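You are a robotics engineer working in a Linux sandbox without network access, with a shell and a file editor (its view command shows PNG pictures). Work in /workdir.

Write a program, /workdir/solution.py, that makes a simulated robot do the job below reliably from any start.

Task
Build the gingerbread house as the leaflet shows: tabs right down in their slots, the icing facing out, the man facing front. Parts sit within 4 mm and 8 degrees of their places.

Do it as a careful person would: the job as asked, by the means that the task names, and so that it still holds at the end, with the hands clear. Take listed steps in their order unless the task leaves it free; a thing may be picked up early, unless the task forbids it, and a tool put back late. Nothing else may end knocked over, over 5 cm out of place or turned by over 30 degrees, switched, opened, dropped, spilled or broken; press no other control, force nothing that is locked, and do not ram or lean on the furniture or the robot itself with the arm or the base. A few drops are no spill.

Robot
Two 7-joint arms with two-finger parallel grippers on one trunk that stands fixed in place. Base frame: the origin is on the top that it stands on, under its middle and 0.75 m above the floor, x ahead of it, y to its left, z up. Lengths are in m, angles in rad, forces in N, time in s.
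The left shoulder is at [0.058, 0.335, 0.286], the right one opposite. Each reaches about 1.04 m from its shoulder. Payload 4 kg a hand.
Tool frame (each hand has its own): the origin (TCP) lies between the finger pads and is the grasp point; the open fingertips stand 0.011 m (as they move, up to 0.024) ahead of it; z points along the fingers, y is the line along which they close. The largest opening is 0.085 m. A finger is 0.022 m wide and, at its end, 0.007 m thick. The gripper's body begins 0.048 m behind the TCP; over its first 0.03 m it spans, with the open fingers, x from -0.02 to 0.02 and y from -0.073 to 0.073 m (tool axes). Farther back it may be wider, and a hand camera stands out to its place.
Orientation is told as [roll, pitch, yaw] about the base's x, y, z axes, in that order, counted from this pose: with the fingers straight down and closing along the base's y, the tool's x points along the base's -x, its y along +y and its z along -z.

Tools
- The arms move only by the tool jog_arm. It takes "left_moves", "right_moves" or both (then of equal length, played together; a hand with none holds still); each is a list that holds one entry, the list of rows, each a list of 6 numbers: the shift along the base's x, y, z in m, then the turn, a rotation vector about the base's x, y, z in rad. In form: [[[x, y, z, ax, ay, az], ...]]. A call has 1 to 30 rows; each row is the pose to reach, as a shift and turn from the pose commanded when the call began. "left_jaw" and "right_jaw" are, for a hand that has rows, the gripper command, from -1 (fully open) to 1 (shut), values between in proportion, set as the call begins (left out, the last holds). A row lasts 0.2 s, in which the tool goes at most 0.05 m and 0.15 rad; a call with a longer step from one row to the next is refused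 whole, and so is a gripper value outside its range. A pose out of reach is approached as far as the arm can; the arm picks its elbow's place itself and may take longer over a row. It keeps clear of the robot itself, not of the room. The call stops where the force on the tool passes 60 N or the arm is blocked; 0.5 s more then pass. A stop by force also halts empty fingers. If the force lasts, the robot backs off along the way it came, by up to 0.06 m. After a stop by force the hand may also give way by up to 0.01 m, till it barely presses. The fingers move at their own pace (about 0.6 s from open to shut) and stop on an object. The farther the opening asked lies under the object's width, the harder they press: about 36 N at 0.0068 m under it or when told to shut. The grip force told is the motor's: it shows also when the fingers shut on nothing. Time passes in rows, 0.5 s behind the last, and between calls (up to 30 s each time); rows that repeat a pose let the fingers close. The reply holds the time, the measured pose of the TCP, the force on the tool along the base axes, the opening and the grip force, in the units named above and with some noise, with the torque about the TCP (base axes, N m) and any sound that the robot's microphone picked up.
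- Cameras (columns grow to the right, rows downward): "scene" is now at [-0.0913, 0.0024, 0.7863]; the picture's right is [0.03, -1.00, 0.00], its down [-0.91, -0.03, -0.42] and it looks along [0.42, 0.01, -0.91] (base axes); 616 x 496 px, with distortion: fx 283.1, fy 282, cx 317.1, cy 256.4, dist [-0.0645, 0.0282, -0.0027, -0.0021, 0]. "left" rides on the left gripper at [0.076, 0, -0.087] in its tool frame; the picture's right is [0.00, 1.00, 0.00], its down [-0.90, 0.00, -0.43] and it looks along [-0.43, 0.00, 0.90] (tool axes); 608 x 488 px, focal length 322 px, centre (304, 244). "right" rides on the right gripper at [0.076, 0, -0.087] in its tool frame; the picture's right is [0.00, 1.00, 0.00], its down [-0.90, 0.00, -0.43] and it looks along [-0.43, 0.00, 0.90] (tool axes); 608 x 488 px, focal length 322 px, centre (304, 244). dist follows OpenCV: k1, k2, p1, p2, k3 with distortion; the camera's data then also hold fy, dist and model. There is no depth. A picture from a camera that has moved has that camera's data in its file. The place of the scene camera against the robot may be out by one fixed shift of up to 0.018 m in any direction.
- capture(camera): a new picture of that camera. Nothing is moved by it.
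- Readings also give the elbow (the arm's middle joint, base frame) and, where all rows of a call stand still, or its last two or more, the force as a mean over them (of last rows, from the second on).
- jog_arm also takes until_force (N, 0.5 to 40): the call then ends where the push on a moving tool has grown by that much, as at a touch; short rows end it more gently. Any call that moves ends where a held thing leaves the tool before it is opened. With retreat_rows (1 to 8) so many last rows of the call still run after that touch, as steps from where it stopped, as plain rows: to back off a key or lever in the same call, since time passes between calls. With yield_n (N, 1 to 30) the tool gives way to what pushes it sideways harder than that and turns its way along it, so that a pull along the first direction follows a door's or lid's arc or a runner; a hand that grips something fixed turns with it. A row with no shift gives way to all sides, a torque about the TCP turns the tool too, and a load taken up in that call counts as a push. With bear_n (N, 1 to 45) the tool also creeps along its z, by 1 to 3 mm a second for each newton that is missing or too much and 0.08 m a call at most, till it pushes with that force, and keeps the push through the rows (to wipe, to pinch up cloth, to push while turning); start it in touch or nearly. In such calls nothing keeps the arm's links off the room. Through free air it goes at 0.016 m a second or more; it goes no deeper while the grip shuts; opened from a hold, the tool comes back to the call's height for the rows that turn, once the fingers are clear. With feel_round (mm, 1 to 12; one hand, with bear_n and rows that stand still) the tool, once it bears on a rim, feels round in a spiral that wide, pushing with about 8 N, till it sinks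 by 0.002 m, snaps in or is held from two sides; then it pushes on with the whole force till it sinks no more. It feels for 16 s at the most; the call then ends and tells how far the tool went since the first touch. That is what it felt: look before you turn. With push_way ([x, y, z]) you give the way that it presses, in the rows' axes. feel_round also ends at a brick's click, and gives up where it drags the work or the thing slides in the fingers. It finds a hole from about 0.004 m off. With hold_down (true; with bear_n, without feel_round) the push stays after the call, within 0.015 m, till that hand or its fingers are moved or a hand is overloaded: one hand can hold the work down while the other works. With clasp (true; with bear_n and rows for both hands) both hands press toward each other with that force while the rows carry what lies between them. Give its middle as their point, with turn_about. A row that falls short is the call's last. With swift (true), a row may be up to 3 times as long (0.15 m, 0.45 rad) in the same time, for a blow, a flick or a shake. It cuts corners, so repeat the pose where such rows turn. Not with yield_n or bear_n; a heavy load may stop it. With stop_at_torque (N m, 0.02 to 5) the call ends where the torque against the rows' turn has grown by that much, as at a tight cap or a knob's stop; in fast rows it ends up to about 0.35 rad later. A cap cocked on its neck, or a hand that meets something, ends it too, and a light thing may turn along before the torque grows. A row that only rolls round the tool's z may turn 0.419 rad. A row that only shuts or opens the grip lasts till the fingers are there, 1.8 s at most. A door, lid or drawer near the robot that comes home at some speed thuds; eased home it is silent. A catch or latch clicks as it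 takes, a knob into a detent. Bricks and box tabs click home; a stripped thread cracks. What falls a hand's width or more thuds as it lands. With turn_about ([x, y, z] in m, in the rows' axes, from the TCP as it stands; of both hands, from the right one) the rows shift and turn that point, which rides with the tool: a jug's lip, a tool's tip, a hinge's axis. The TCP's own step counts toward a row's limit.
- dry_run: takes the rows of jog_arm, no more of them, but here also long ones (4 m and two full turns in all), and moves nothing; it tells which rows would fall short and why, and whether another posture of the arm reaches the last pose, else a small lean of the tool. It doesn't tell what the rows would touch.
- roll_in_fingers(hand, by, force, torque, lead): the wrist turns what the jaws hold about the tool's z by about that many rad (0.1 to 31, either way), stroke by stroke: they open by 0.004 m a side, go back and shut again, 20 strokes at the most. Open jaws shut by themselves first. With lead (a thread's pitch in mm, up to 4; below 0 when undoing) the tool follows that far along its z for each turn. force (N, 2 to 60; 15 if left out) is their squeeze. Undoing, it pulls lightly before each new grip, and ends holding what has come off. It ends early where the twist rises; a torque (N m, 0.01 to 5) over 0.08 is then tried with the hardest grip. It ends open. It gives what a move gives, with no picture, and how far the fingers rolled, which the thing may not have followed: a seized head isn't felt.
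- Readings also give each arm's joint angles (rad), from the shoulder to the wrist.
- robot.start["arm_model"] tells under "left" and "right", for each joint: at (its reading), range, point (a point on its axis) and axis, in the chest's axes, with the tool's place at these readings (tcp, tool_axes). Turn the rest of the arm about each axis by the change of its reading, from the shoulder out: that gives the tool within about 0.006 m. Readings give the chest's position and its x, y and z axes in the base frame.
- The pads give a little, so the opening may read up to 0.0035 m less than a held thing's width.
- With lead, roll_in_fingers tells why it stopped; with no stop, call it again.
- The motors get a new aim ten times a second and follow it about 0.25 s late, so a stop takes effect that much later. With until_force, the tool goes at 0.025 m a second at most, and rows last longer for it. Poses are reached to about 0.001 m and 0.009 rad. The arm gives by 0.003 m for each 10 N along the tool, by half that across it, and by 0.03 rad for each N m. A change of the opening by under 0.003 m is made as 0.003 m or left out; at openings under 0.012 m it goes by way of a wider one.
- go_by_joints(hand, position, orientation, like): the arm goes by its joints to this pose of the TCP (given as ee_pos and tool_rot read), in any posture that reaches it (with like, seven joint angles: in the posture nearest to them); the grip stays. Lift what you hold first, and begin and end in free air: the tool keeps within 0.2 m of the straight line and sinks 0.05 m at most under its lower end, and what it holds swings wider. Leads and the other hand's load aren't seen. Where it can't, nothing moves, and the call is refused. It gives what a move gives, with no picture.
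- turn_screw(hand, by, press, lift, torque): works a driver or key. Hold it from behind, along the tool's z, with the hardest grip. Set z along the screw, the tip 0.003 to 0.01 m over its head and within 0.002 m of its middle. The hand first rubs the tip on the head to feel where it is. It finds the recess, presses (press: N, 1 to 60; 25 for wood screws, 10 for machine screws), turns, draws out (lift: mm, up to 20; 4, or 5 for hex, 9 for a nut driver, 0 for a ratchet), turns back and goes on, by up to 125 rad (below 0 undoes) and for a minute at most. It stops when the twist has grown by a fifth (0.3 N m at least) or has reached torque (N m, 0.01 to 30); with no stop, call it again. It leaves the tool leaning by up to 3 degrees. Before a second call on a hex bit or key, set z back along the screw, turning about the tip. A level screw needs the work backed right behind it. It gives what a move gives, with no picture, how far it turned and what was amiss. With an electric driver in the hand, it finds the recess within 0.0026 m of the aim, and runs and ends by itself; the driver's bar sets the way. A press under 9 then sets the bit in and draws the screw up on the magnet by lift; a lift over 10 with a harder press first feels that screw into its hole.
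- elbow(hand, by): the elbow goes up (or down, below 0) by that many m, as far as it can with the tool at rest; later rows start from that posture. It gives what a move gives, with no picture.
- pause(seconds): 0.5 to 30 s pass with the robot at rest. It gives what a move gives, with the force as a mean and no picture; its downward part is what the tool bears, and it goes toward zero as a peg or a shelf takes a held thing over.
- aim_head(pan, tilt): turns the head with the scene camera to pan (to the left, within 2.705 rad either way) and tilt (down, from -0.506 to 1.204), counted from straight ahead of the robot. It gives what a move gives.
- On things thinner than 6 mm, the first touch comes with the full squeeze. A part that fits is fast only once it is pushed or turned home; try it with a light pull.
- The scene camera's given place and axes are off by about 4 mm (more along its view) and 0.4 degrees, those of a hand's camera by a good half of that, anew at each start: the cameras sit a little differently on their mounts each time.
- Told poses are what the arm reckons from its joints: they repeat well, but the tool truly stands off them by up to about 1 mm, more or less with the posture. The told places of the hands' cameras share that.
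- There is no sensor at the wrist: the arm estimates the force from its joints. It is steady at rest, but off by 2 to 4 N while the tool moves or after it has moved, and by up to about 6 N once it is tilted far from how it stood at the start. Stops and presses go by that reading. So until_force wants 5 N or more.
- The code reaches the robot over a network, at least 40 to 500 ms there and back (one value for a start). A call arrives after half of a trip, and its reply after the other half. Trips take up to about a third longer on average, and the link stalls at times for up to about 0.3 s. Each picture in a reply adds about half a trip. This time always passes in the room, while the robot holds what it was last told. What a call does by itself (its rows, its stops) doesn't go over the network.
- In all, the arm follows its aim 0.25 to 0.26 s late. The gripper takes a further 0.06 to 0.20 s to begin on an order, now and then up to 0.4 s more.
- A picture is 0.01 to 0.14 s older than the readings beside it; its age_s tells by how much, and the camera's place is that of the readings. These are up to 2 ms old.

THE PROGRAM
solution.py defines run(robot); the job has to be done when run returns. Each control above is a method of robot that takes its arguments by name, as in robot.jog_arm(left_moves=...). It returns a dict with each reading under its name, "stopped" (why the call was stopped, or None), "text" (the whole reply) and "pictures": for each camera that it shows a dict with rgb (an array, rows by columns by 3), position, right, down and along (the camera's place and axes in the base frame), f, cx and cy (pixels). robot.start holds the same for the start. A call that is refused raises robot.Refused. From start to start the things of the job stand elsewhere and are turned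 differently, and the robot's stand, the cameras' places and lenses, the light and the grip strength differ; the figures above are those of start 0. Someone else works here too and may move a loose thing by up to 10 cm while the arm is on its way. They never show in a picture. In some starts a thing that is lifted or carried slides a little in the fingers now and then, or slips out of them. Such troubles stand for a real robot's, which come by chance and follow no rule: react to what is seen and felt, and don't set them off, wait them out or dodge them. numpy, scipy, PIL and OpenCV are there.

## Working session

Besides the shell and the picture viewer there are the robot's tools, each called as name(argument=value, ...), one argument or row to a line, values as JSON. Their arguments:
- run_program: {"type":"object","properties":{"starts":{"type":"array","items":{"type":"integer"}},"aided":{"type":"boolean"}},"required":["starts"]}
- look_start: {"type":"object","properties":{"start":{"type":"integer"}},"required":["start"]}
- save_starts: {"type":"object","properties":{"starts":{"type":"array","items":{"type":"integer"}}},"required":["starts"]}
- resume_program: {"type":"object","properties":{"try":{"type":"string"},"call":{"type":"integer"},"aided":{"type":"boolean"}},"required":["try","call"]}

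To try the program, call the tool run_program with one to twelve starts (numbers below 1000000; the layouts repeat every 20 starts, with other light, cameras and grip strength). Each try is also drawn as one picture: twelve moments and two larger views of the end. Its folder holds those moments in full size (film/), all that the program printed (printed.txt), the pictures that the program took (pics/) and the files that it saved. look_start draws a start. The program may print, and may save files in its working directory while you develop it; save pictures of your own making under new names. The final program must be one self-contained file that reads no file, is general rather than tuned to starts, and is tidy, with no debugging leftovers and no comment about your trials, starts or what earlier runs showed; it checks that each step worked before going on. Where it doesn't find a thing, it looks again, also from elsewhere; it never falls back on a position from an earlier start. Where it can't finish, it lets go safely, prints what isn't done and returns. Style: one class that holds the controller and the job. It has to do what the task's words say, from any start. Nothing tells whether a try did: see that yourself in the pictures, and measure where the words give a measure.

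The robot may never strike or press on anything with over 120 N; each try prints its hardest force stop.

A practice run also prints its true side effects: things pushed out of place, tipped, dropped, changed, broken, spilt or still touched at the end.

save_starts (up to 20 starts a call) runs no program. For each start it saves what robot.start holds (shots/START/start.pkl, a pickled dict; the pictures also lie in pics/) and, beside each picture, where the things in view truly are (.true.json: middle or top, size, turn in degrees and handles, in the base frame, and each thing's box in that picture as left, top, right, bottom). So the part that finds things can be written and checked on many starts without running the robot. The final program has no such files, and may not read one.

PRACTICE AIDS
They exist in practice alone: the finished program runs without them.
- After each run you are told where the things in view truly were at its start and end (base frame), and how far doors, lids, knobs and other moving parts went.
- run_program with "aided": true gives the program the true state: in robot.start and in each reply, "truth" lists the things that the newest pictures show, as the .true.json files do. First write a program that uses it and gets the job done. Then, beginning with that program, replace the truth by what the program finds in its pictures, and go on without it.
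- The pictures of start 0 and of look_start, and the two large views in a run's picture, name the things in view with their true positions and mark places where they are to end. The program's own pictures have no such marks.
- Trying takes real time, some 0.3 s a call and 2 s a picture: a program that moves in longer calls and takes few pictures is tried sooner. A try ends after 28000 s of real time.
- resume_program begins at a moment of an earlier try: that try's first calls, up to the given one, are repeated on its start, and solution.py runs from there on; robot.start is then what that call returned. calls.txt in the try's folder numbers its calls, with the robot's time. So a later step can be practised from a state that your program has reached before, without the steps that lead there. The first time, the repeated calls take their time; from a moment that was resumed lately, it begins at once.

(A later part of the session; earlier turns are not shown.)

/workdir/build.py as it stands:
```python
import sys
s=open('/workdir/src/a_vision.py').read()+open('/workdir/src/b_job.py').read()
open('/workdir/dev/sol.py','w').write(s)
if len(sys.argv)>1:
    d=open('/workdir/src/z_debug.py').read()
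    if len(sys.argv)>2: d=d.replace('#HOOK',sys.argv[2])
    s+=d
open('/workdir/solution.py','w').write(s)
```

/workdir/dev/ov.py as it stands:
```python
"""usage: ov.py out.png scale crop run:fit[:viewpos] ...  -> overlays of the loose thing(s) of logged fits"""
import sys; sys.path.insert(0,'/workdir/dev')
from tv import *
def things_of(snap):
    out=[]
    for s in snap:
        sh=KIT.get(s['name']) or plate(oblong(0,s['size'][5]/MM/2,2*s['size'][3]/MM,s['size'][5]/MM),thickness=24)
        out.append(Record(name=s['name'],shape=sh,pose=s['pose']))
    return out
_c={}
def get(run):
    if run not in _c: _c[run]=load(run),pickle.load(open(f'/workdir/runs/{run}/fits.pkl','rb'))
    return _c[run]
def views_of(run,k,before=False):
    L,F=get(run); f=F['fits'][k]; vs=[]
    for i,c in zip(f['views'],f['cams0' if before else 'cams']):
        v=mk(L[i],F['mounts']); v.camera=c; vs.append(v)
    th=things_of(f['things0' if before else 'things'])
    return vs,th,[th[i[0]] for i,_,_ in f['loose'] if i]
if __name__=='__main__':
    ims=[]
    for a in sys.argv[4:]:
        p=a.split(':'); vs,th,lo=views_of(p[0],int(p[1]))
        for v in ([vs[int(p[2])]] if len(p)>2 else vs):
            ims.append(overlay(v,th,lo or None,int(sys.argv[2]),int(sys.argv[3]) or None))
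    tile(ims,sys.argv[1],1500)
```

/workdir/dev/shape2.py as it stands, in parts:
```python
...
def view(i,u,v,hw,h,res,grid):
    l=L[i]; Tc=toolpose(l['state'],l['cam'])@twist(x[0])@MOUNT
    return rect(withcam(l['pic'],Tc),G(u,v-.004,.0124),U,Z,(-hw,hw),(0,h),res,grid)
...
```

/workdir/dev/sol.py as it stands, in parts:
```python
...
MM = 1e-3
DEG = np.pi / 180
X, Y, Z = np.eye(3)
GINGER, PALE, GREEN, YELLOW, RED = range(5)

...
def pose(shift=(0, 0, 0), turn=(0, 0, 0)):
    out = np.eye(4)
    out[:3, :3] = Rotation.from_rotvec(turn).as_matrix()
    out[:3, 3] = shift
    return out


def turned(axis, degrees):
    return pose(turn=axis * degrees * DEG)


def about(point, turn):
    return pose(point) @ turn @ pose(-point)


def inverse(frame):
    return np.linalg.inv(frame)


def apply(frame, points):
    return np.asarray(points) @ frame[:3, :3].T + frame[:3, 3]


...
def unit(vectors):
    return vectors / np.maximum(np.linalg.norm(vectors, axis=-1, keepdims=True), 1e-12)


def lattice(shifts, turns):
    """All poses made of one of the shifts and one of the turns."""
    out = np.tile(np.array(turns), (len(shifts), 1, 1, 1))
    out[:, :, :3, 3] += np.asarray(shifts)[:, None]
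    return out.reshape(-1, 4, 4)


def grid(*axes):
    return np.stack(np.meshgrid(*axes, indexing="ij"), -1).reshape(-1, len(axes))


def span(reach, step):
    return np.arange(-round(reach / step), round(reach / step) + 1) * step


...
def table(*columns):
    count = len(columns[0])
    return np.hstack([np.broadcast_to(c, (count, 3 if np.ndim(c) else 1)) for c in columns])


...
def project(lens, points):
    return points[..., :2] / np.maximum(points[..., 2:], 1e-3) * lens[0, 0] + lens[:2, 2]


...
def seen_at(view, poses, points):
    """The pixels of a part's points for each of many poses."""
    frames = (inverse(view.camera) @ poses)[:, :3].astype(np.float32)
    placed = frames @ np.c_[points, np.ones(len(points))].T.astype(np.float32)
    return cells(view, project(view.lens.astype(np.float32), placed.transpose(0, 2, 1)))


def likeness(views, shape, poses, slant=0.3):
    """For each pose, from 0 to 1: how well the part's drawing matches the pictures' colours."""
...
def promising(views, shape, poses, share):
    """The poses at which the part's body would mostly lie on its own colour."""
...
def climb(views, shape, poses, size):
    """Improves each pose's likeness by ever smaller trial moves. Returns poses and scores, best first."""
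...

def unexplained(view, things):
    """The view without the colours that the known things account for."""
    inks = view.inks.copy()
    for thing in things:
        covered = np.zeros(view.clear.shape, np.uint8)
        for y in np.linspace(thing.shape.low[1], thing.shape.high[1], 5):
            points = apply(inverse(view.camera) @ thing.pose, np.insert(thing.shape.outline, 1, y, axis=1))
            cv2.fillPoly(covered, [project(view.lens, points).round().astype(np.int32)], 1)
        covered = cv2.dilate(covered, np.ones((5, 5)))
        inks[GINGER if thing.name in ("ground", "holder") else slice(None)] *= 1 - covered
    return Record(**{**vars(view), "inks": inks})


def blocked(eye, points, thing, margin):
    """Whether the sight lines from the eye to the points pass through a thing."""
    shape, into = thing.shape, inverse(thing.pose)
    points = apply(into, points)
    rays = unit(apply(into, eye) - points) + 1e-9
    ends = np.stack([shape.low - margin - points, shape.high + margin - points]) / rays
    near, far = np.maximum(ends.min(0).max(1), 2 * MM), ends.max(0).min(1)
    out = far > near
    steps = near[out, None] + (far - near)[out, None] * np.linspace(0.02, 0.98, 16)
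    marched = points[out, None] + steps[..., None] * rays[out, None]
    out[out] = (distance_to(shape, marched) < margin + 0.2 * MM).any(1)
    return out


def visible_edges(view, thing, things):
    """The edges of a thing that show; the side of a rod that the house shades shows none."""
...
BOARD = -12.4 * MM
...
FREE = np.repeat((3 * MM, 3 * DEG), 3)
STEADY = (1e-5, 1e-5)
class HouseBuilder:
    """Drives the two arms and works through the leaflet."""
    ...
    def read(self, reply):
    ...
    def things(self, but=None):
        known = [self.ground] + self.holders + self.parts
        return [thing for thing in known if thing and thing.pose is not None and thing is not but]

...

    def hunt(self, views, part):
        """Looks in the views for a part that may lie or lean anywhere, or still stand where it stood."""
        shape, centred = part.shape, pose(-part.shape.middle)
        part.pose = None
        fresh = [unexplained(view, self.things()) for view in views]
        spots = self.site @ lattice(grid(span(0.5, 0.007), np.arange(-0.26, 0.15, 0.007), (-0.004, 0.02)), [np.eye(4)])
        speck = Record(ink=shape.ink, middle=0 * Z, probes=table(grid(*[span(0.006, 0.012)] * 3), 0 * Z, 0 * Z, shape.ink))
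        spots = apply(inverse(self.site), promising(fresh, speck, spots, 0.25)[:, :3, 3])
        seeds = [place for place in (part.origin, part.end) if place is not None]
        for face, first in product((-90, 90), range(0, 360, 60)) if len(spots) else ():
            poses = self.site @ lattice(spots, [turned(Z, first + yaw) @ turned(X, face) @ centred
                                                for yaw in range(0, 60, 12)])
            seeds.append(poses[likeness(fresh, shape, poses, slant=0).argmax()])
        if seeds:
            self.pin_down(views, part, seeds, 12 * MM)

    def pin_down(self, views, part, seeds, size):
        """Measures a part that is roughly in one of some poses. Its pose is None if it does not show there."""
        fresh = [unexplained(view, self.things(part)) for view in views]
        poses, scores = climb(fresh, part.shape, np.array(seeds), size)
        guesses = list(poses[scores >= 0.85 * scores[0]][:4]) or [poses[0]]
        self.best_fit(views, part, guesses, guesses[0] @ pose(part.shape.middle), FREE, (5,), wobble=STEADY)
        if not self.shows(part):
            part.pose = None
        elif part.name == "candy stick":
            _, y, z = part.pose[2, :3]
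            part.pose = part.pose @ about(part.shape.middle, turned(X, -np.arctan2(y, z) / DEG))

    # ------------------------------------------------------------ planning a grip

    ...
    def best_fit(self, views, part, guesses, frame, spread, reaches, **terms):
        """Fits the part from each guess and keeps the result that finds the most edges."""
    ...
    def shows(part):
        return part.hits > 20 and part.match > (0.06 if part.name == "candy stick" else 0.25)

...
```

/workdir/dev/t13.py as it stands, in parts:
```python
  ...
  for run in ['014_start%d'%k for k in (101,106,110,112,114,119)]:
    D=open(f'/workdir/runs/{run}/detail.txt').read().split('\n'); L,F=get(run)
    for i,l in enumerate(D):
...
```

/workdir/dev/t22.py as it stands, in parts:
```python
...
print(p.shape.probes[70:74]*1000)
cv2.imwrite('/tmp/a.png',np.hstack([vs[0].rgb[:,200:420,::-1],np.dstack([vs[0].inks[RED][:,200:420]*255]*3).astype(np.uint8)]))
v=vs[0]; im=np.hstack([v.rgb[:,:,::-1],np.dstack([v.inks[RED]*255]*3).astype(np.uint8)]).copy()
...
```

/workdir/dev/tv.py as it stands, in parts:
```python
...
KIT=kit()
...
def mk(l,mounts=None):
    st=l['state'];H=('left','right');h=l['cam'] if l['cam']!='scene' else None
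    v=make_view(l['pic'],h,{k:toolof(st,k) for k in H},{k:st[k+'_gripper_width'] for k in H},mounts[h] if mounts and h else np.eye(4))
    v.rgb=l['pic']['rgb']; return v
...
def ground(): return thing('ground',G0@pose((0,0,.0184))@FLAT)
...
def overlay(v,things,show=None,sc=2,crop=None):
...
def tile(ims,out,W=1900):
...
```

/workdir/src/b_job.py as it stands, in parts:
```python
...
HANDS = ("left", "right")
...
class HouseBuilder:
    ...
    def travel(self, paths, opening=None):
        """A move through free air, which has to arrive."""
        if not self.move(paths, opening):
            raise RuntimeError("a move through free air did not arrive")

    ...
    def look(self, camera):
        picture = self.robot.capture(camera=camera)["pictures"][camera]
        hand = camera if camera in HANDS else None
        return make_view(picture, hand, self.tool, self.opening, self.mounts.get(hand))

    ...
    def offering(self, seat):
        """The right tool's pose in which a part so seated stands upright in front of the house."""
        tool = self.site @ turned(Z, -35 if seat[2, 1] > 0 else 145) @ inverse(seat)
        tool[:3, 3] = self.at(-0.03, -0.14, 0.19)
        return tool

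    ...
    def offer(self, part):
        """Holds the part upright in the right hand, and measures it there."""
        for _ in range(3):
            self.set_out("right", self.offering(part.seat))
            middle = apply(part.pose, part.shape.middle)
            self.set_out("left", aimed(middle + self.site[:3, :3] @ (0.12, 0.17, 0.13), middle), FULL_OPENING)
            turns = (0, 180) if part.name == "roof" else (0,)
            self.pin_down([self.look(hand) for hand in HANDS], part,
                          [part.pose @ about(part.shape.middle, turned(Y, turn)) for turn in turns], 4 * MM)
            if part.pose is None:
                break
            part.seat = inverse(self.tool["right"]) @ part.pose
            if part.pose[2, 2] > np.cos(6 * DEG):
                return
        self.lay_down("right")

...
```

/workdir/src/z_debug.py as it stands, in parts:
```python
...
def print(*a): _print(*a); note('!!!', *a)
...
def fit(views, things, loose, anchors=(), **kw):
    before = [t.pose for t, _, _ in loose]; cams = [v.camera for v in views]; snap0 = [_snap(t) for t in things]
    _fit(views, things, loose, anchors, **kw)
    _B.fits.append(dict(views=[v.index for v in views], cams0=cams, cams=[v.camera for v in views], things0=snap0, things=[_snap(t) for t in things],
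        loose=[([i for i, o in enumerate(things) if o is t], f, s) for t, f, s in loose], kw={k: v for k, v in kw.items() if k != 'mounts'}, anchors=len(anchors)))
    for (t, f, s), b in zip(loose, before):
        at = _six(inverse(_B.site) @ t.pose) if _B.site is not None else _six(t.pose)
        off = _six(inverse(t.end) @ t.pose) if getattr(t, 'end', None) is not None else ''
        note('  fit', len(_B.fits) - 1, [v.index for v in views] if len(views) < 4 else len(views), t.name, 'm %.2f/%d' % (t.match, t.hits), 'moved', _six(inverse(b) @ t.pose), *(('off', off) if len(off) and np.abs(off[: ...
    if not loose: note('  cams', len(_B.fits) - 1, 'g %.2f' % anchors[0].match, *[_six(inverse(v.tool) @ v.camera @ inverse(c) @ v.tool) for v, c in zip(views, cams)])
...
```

```bash
cd /workdir
python3 - <<'EOF'
p='/workdir/src/a_vision.py'; s=open(p).read()
def rep(a,b):
    global s
    assert s.count(a)==1,(s.count(a),a)
    s=s.replace(a,b)
rep('GINGER, PALE, GREEN, YELLOW, RED = range(5)','GINGER, PALE, GREEN, YELLOW, RED, CREASE = range(6)')
a=s.index('def unexplained'); b=s.index('def blocked')
s=s[:a]+'''def unexplained(view, things, ink):
    """The view without what the known things account for, and with the creases near an ink."""
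    inks = view.inks.copy()
    shades = (np.log(view.light.sum(2) + 0.02) * 45 + 190).clip(0, 255).astype(np.uint8)
    creases = cv2.Canny(cv2.GaussianBlur(shades, (0, 0), 1), 12, 30) * view.clear
    creases *= cv2.dilate(view.inks[ink], np.ones((5, 5))) > 0.5
    for thing in things:
        covered, drawn = np.zeros((2, *view.clear.shape), np.uint8)
        for y in np.linspace(thing.shape.low[1], thing.shape.high[1], 5):
            points = apply(inverse(view.camera) @ thing.pose, np.insert(thing.shape.outline, 1, y, axis=1))
            cv2.fillPoly(covered, [project(view.lens, points).round().astype(np.int32)], 1)
        covered = cv2.dilate(covered, np.ones((5, 5)))
        inks[GINGER if thing.shape.ink == GINGER else slice(None)] *= 1 - covered
        if covered.any():
            drawn[seen_at(view, thing.pose[None], visible_edges(view, thing, things)[:, :3])] = 1
            undrawn = 1 - cv2.dilate(drawn, np.ones((9, 9)))
            inks[PALE:] *= undrawn
            creases *= undrawn
    nearness = np.exp(-cv2.distanceTransform(255 - creases, cv2.DIST_L2, 3) / 4)
    return Record(**{**vars(view), "inks": np.concatenate([inks, nearness[None]])})


def sketch(shape, count):
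    """A part's drawing cut down to some of its probes, and as many more that look for its creases."""
    dice = np.random.default_rng(0)
    probes, edges = (dice.permutation(rows)[:count] for rows in (shape.probes, shape.edges))
    away = shape.middle + unit(edges[:, :3] - shape.middle) * (np.linalg.norm(shape.high - shape.middle) + 0.015)
    return Record(probes=np.vstack([probes, table(edges[:, :3], away, edges[:, 6:9], CREASE)]), middle=shape.middle)


'''+s[b:]
open(p,'w').write(s)

p='/workdir/src/b_job.py'; s=open(p).read()
a=s.index('    def hunt(self'); b=s.index('        if not self.shows(part):\n            part.pose = None\n        elif part.name == "candy stick"')
s=s[:a]+'''    def hunt(self, views, part):
        """Looks in the views for a part that may lie, lean or stand anywhere."""
        shape, rough = part.shape, sketch(part.shape, 20)
        part.pose = None
        fresh = [unexplained(view, self.things(), shape.ink) for view in views]
        spots = self.site @ lattice(grid(span(0.5, 0.007), np.arange(-0.26, 0.15, 0.007), (0, 0.02, 0.04)), [np.eye(4)])
        speck = table(grid(*[span(0.006, 0.012)] * 3), 0 * Z, 0 * Z, shape.ink)
        spots = promising(views, Record(ink=shape.ink, middle=0 * Z, probes=speck), spots, 0.5)
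        spots = np.unique(apply(inverse(self.site), spots[:, :3, 3]).round(5) * (1, 1, 0), axis=0)
        floor = np.where((np.abs(spots[:, :2]) < self.ground.shape.high[::2]).all(1), 0, BOARD)
        seeds = [place for place in (part.origin, part.end) if place is not None]
        stances = [(tilt, 0) for tilt in (-90, 90)] + list(product((-40, -20, 0, 20), range(0, 360, 90)))
        for (tilt, spin), first in product(stances, (0, 180)) if len(spots) else ():
            stance = turned(X, tilt) @ turned(Y, spin) @ pose(-shape.middle)
            lift = -apply(stance, np.insert(shape.outline, 1, 0, axis=1))[:, 2].min() + 4 * MM
            poses = self.site @ lattice(spots + np.outer(floor + lift, Z),
                                        [turned(Z, first + yaw) @ stance for yaw in range(0, 180, 12)])
            seeds += list(poses[np.argsort(-likeness(fresh, rough, poses, slant=0))[:8 if abs(tilt) == 90 else 1]])
        if seeds:
            self.pin_down(views, part, seeds, 10 * MM)

    def pin_down(self, views, part, seeds, size):
        """Measures a part that is roughly in one of some poses. Its pose is None if it does not show there."""
        fresh = [unexplained(view, self.things(part), part.shape.ink) for view in views]
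        poses, scores = climb(fresh, sketch(part.shape, 100), np.array(seeds), size)
        scores *= apply(inverse(self.site), poses[:, :3] @ np.r_[part.shape.middle, 1])[:, 1] < 0.15
        guesses = list(poses[scores >= 0.85 * scores.max()][:6]) or [poses[0]]
        self.best_fit(views, part, guesses, guesses[0] @ pose(part.shape.middle), FREE, (5,), wobble=STEADY)
'''+s[b:]
open(p,'w').write(s)
EOF
python3 build.py; cat > dev/t23.py <<'EOF'
"""offline hunts: t23.py glob [name] ; overlays in /tmp/a.png"""
import sys,glob,os,time; sys.path.insert(0,'/workdir/dev')
from ov import *
import sol
ims=[]
for run in sorted(sum((glob.glob('/workdir/runs/'+g) for g in sys.argv[1].split(',')),[])):
    run=os.path.basename(run)
    try: L,F=get(run)
    except Exception: continue
    seen=set()
    for k,h in enumerate(F.get('hunts',[])):
        if len(h['views'])<5 or h['name'] in seen or (len(sys.argv)>2 and h['name'] not in sys.argv[2].split(',')): continue
        seen.add(h['name']); vs=[]
        for i,c in zip(h['views'],h['cams']):
            v=mk(L[i],F['mounts']); v.camera=c; vs.append(v)
        B=sol.HouseBuilder.__new__(sol.HouseBuilder); th=things_of(h['things']); B.site=h['site']; B.ground=th[0]; B.holders=[]
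        part=Record(name=h['name'],shape=KIT[h['name']],pose=None,origin=h['origin'],end=h['end'],match=0,hits=0); B.parts=th[1:]+[part]
        B.shows=lambda p:True
        t=time.time(); B.hunt(vs,part)
        old=re.findall(r'PIN %d .*? m (\S+) (False|\(array\(\[.*?\])'%k,open(f'/workdir/runs/{run}/detail.txt').read()) if (re:=__import__('re')) else 0
        print(run[:3],run[-3:],k,h['name'],'m %.2f/%d'%(part.match,part.hits),np.round(apply(inverse(B.site)@part.pose,part.shape.middle)*1000),part.pose[2,:3],'%.0fs'%(time.time()-t),'old',*(re.sub(r'[ .]+,|\(array\(| ',' ',x) for x in (old[0] if old else ())),flush=True)
        best=max(vs,key=lambda v:len(visible_edges(v,part,B.things())) * v.lens[0,0]/np.linalg.norm(v.camera[:3,3]-part.pose[:3,3]))
        ims.append(overlay(best,B.things(),[part],1,45))
tile(ims,'/tmp/a.png',1300)
EOF
python3 dev/t23.py "020_start136,020_start138,020_start141"
```

```text
020 136 0 lollipop m 0.39/270 [-166.   23.   -0.] [-0.93 -0.34  0.14] 6s old 0.38/267  [-166    24    -2.]
020 136 1 man m 0.70/494 [-192.  -78.   24.] [0.01 0.   1.  ] 22s old 0.19/140 False
020 138 0 roof m 0.33/409 [81. 21. 36.] [ 0.01 -0.29 -0.96] 31s old 0.19/147 False
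020 141 0 wall m 0.76/923 [-174.   23.   18.] [0.01 0.02 1.  ] 34s old 0.31/271  [ 89  156   58.]
```

View /tmp/a.png

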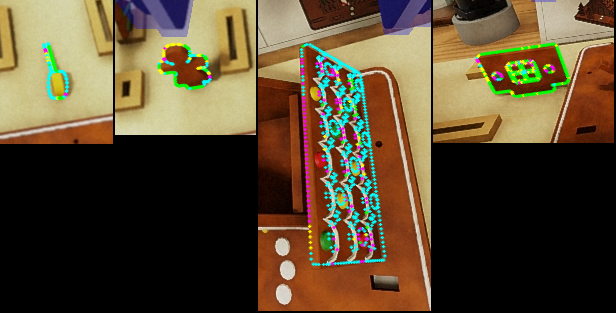

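```bash
cd /workdir && ls src && grep -n "def hunt" -A32 src/b_job.py | cut -c1-140 | head -50
```

```text
a_vision.py
b_job.py
z_debug.py
384:    def hunt(self, views, part):
385-        """Looks in the views for a part that may lie, lean or stand anywhere."""
386-        shape, rough = part.shape, sketch(part.shape, 20)
387-        part.pose = None
388-        fresh = [unexplained(view, self.things(), shape.ink) for view in views]
389-        spots = self.site @ lattice(grid(span(0.5, 0.007), np.arange(-0.26, 0.15, 0.007), (0, 0.02, 0.04)), [np.eye(4)])
390-        speck = table(grid(*[span(0.006, 0.012)] * 3), 0 * Z, 0 * Z, shape.ink)
391-        spots = promising(views, Record(ink=shape.ink, middle=0 * Z, probes=speck), spots, 0.5)
392-        spots = np.unique(apply(inverse(self.site), spots[:, :3, 3]).round(5) * (1, 1, 0), axis=0)
393-        floor = np.where((np.abs(spots[:, :2]) < self.ground.shape.high[::2]).all(1), 0, BOARD)
394-        seeds = [place for place in (part.origin, part.end) if place is not None]
395-        stances = [(tilt, 0) for tilt in (-90, 90)] + list(product((-40, -20, 0, 20), range(0, 360, 90)))
396-        for (tilt, spin), first in product(stances, (0, 180)) if len(spots) else ():
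397-            stance = turned(X, tilt) @ turned(Y, spin) @ pose(-shape.middle)
398-            lift = -apply(stance, np.insert(shape.outline, 1, 0, axis=1))[:, 2].min() + 4 * MM
399-            poses = self.site @ lattice(spots + np.outer(floor + lift, Z),
400-                                        [turned(Z, first + yaw) @ stance for yaw in range(0, 180, 12)])
401-            seeds += list(poses[np.argsort(-likeness(fresh, rough, poses, slant=0))[:8 if abs(tilt) == 90 else 1]])
402-        if seeds:
403-            self.pin_down(views, part, seeds, 10 * MM)
404-
405-    def pin_down(self, views, part, seeds, size):
406-        """Measures a part that is roughly in one of some poses. Its pose is None if it does not show there."""
407-        fresh = [unexplained(view, self.things(part), part.shape.ink) for view in views]
408-        poses, scores = climb(fresh, sketch(part.shape, 100), np.array(seeds), size)
409-        scores *= apply(inverse(self.site), poses[:, :3] @ np.r_[part.shape.middle, 1])[:, 1] < 0.15
410-        guesses = list(poses[scores >= 0.85 * scores.max()][:6]) or [poses[0]]
411-        self.best_fit(views, part, guesses, guesses[0] @ pose(part.shape.middle), FREE, (5,), wobble=STEADY)
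412-        if not self.shows(part):
413-            part.pose = None
414-        elif part.name == "candy stick":
415-            _, y, z = part.pose[2, :3]
416-            part.pose = part.pose @ about(part.shape.middle, turned(X, -np.arctan2(y, z) / DEG))
```

```bash
cd /workdir && python3 - <<'EOF'
p='/workdir/src/b_job.py'; s=open(p).read()
def rep(a,b):
    global s
    assert s.count(a)==1,(s.count(a),a)
    s=s.replace(a,b)
rep('''        stances = [(tilt, 0) for tilt in (-90, 90)] + list(product((-40, -20, 0, 20), range(0, 360, 90)))
        for (tilt, spin), first in product(stances, (0, 180)) if len(spots) else ():
            stance = turned(X, tilt) @ turned(Y, spin) @ pose(-shape.middle)
''','''        for tilt, first in product((-90, 90, *span(54, 18)), (0, 180)) if len(spots) else ():
            stance = turned(X, tilt) @ pose(-shape.middle)
''')
rep('''[:8 if abs(tilt) == 90 else 1]])''','''[:8 if abs(tilt) == 90 else 2]])''')
rep('''        poses, scores = climb(fresh, sketch(part.shape, 100), np.array(seeds), size)
        scores *= apply(inverse(self.site), poses[:, :3] @ np.r_[part.shape.middle, 1])[:, 1] < 0.15
        guesses = list(poses[scores >= 0.85 * scores.max()][:6]) or [poses[0]]
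''','''        poses, _ = climb(fresh, sketch(part.shape, 100), np.array(seeds), size)
        backs = apply(inverse(self.site), poses[:, :3] @ np.r_[part.shape.middle, 1])[:, 1]
        best = poses[np.argsort(backs > 0.15, kind="stable")[:3]]
        flips = [about(part.shape.middle, turned(axis, 180)) for axis in (0 * X, X, Y, Z)]
        poses, scores = climb(fresh, sketch(part.shape, 250), (best[:, None] @ flips).reshape(-1, 4, 4), size / 2)
        guesses = list(poses[scores >= 0.85 * scores[0]][:6]) or [poses[0]]
''')
rep('''            turns = (0, 180) if part.name == "roof" else (0,)
            self.pin_down([self.look(hand) for hand in HANDS], part,
                          [part.pose @ about(part.shape.middle, turned(Y, turn)) for turn in turns], 4 * MM)
''','''            self.pin_down([self.look(hand) for hand in HANDS], part, [part.pose], 4 * MM)
''')
rep('''        tool = self.site @ turned(Z, -35 if seat[2, 1] > 0 else 145) @ inverse(seat)
''','''        tool = self.site @ turned(Z, 55 - np.arctan2(seat[2, 1], seat[2, 0]) / DEG) @ inverse(seat)
''')
open(p,'w').write(s)
EOF
python3 build.py; python3 dev/t23.py "020_start136,020_start138,020_start141" | cut -c1-110; grep -E "^(PIN|EDGES|GRIP|!!!|=====)" runs/020_start144/detail.txt | sed -n '/===== candy/,$p' | sed -E "s/array//g; s/  +/ /g; s/TRUE.*//; s/a move through free air did not arrive/STOP/" | cut -c1-110 | head -32
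```

```text
020 136 0 lollipop m 0.30/209 [-165.   22.   -0.] [-0.87 -0.49 -0.13] 9s old 0.38/267  [-166    24    -2.]
020 136 1 man m 0.70/495 [-192.  -78.   24.] [0.01 0.   1.  ] 17s old 0.19/140 False
020 138 0 roof m 0.05/131 [-102.  145.   33.] [ 0.21 -0.64  0.74] 22s old 0.19/147 False
020 141 0 wall m 0.77/926 [-174.   23.   18.] [0.01 0.02 1.  ] 25s old 0.31/271  [ 89  156   58.]
===== candy stick call 159
GRIP candy stick left 16.0/7.5
!!! FORCED DROP candy stick 7 9
!!! candy stick: STOP
!!! candy stick: it does not go into its place
!!! candy stick: it is not in the hand
PIN 0 candy stick m 0.06/105 (([120., 83., 11.]), 'up', ([ 0.77, -0. , 0.63])) 
PIN 1 candy stick m 0.06/90 (([101., 76., 39.]), 'up', ([-0.85, 0. , 0.52])) 
PIN 2 candy stick m 0.07/115 (([-33., 54., 109.]), 'up', ([-0.24, 0. , 0.97])) 
PIN 3 candy stick m 0.07/102 (([104., 70., 45.]), 'up', ([0.89, 0. , 0.46])) 
PIN 4 candy stick m 0.08/117 (([100., 62., 50.]), 'up', ([0.9 , 0. , 0.43])) 
PIN 5 candy stick m 0.06/114 (([126., 86., 4.]), 'up', ([ 0.76, -0. , 0.65])) 
!!! candy stick: it does not stay where it was seen
PIN 6 candy stick m 0.06/67 (([113., 86., 3.]), 'up', ([-0.85, -0. , 0.52])) 
!!! candy stick: STOP
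!!! candy stick: STOP
!!! candy stick: STOP
===== lollipop call 338
GRIP lollipop left 9.5/4.4
!!! FORCED DROP lollipop 9 11
!!! lollipop: STOP
!!! lollipop: it is not in the hand
PIN 7 lollipop m 0.48/357 (([171., -60., -0.]), 'up', ([1. , 0.05, 0.08])) 
GRIP lollipop left 10.0/1.4 10.0/1.8 10.0/1.0 10.0/0.6 10.0/0.5 10.0/0.1 10.0/0.2 10.0/0.1 10.0/0.1 9.5/5.0
===== lollipop call 407
GRIP lollipop left 9.5/3.7
!!! FORCED DROP lollipop 6 17
!!! lollipop: STOP
!!! lollipop: it is not in the hand
PIN 8 lollipop m 0.37/206 (([ 143., -106., -7.]), 'up', ([-0.15, -0.99, 0.07])) 
EDGES lollipop right [ 0. 0. 59.8] offers False gap 2.4 cost 7.2
!!! lollipop: the fingers found no hold on its edges
```

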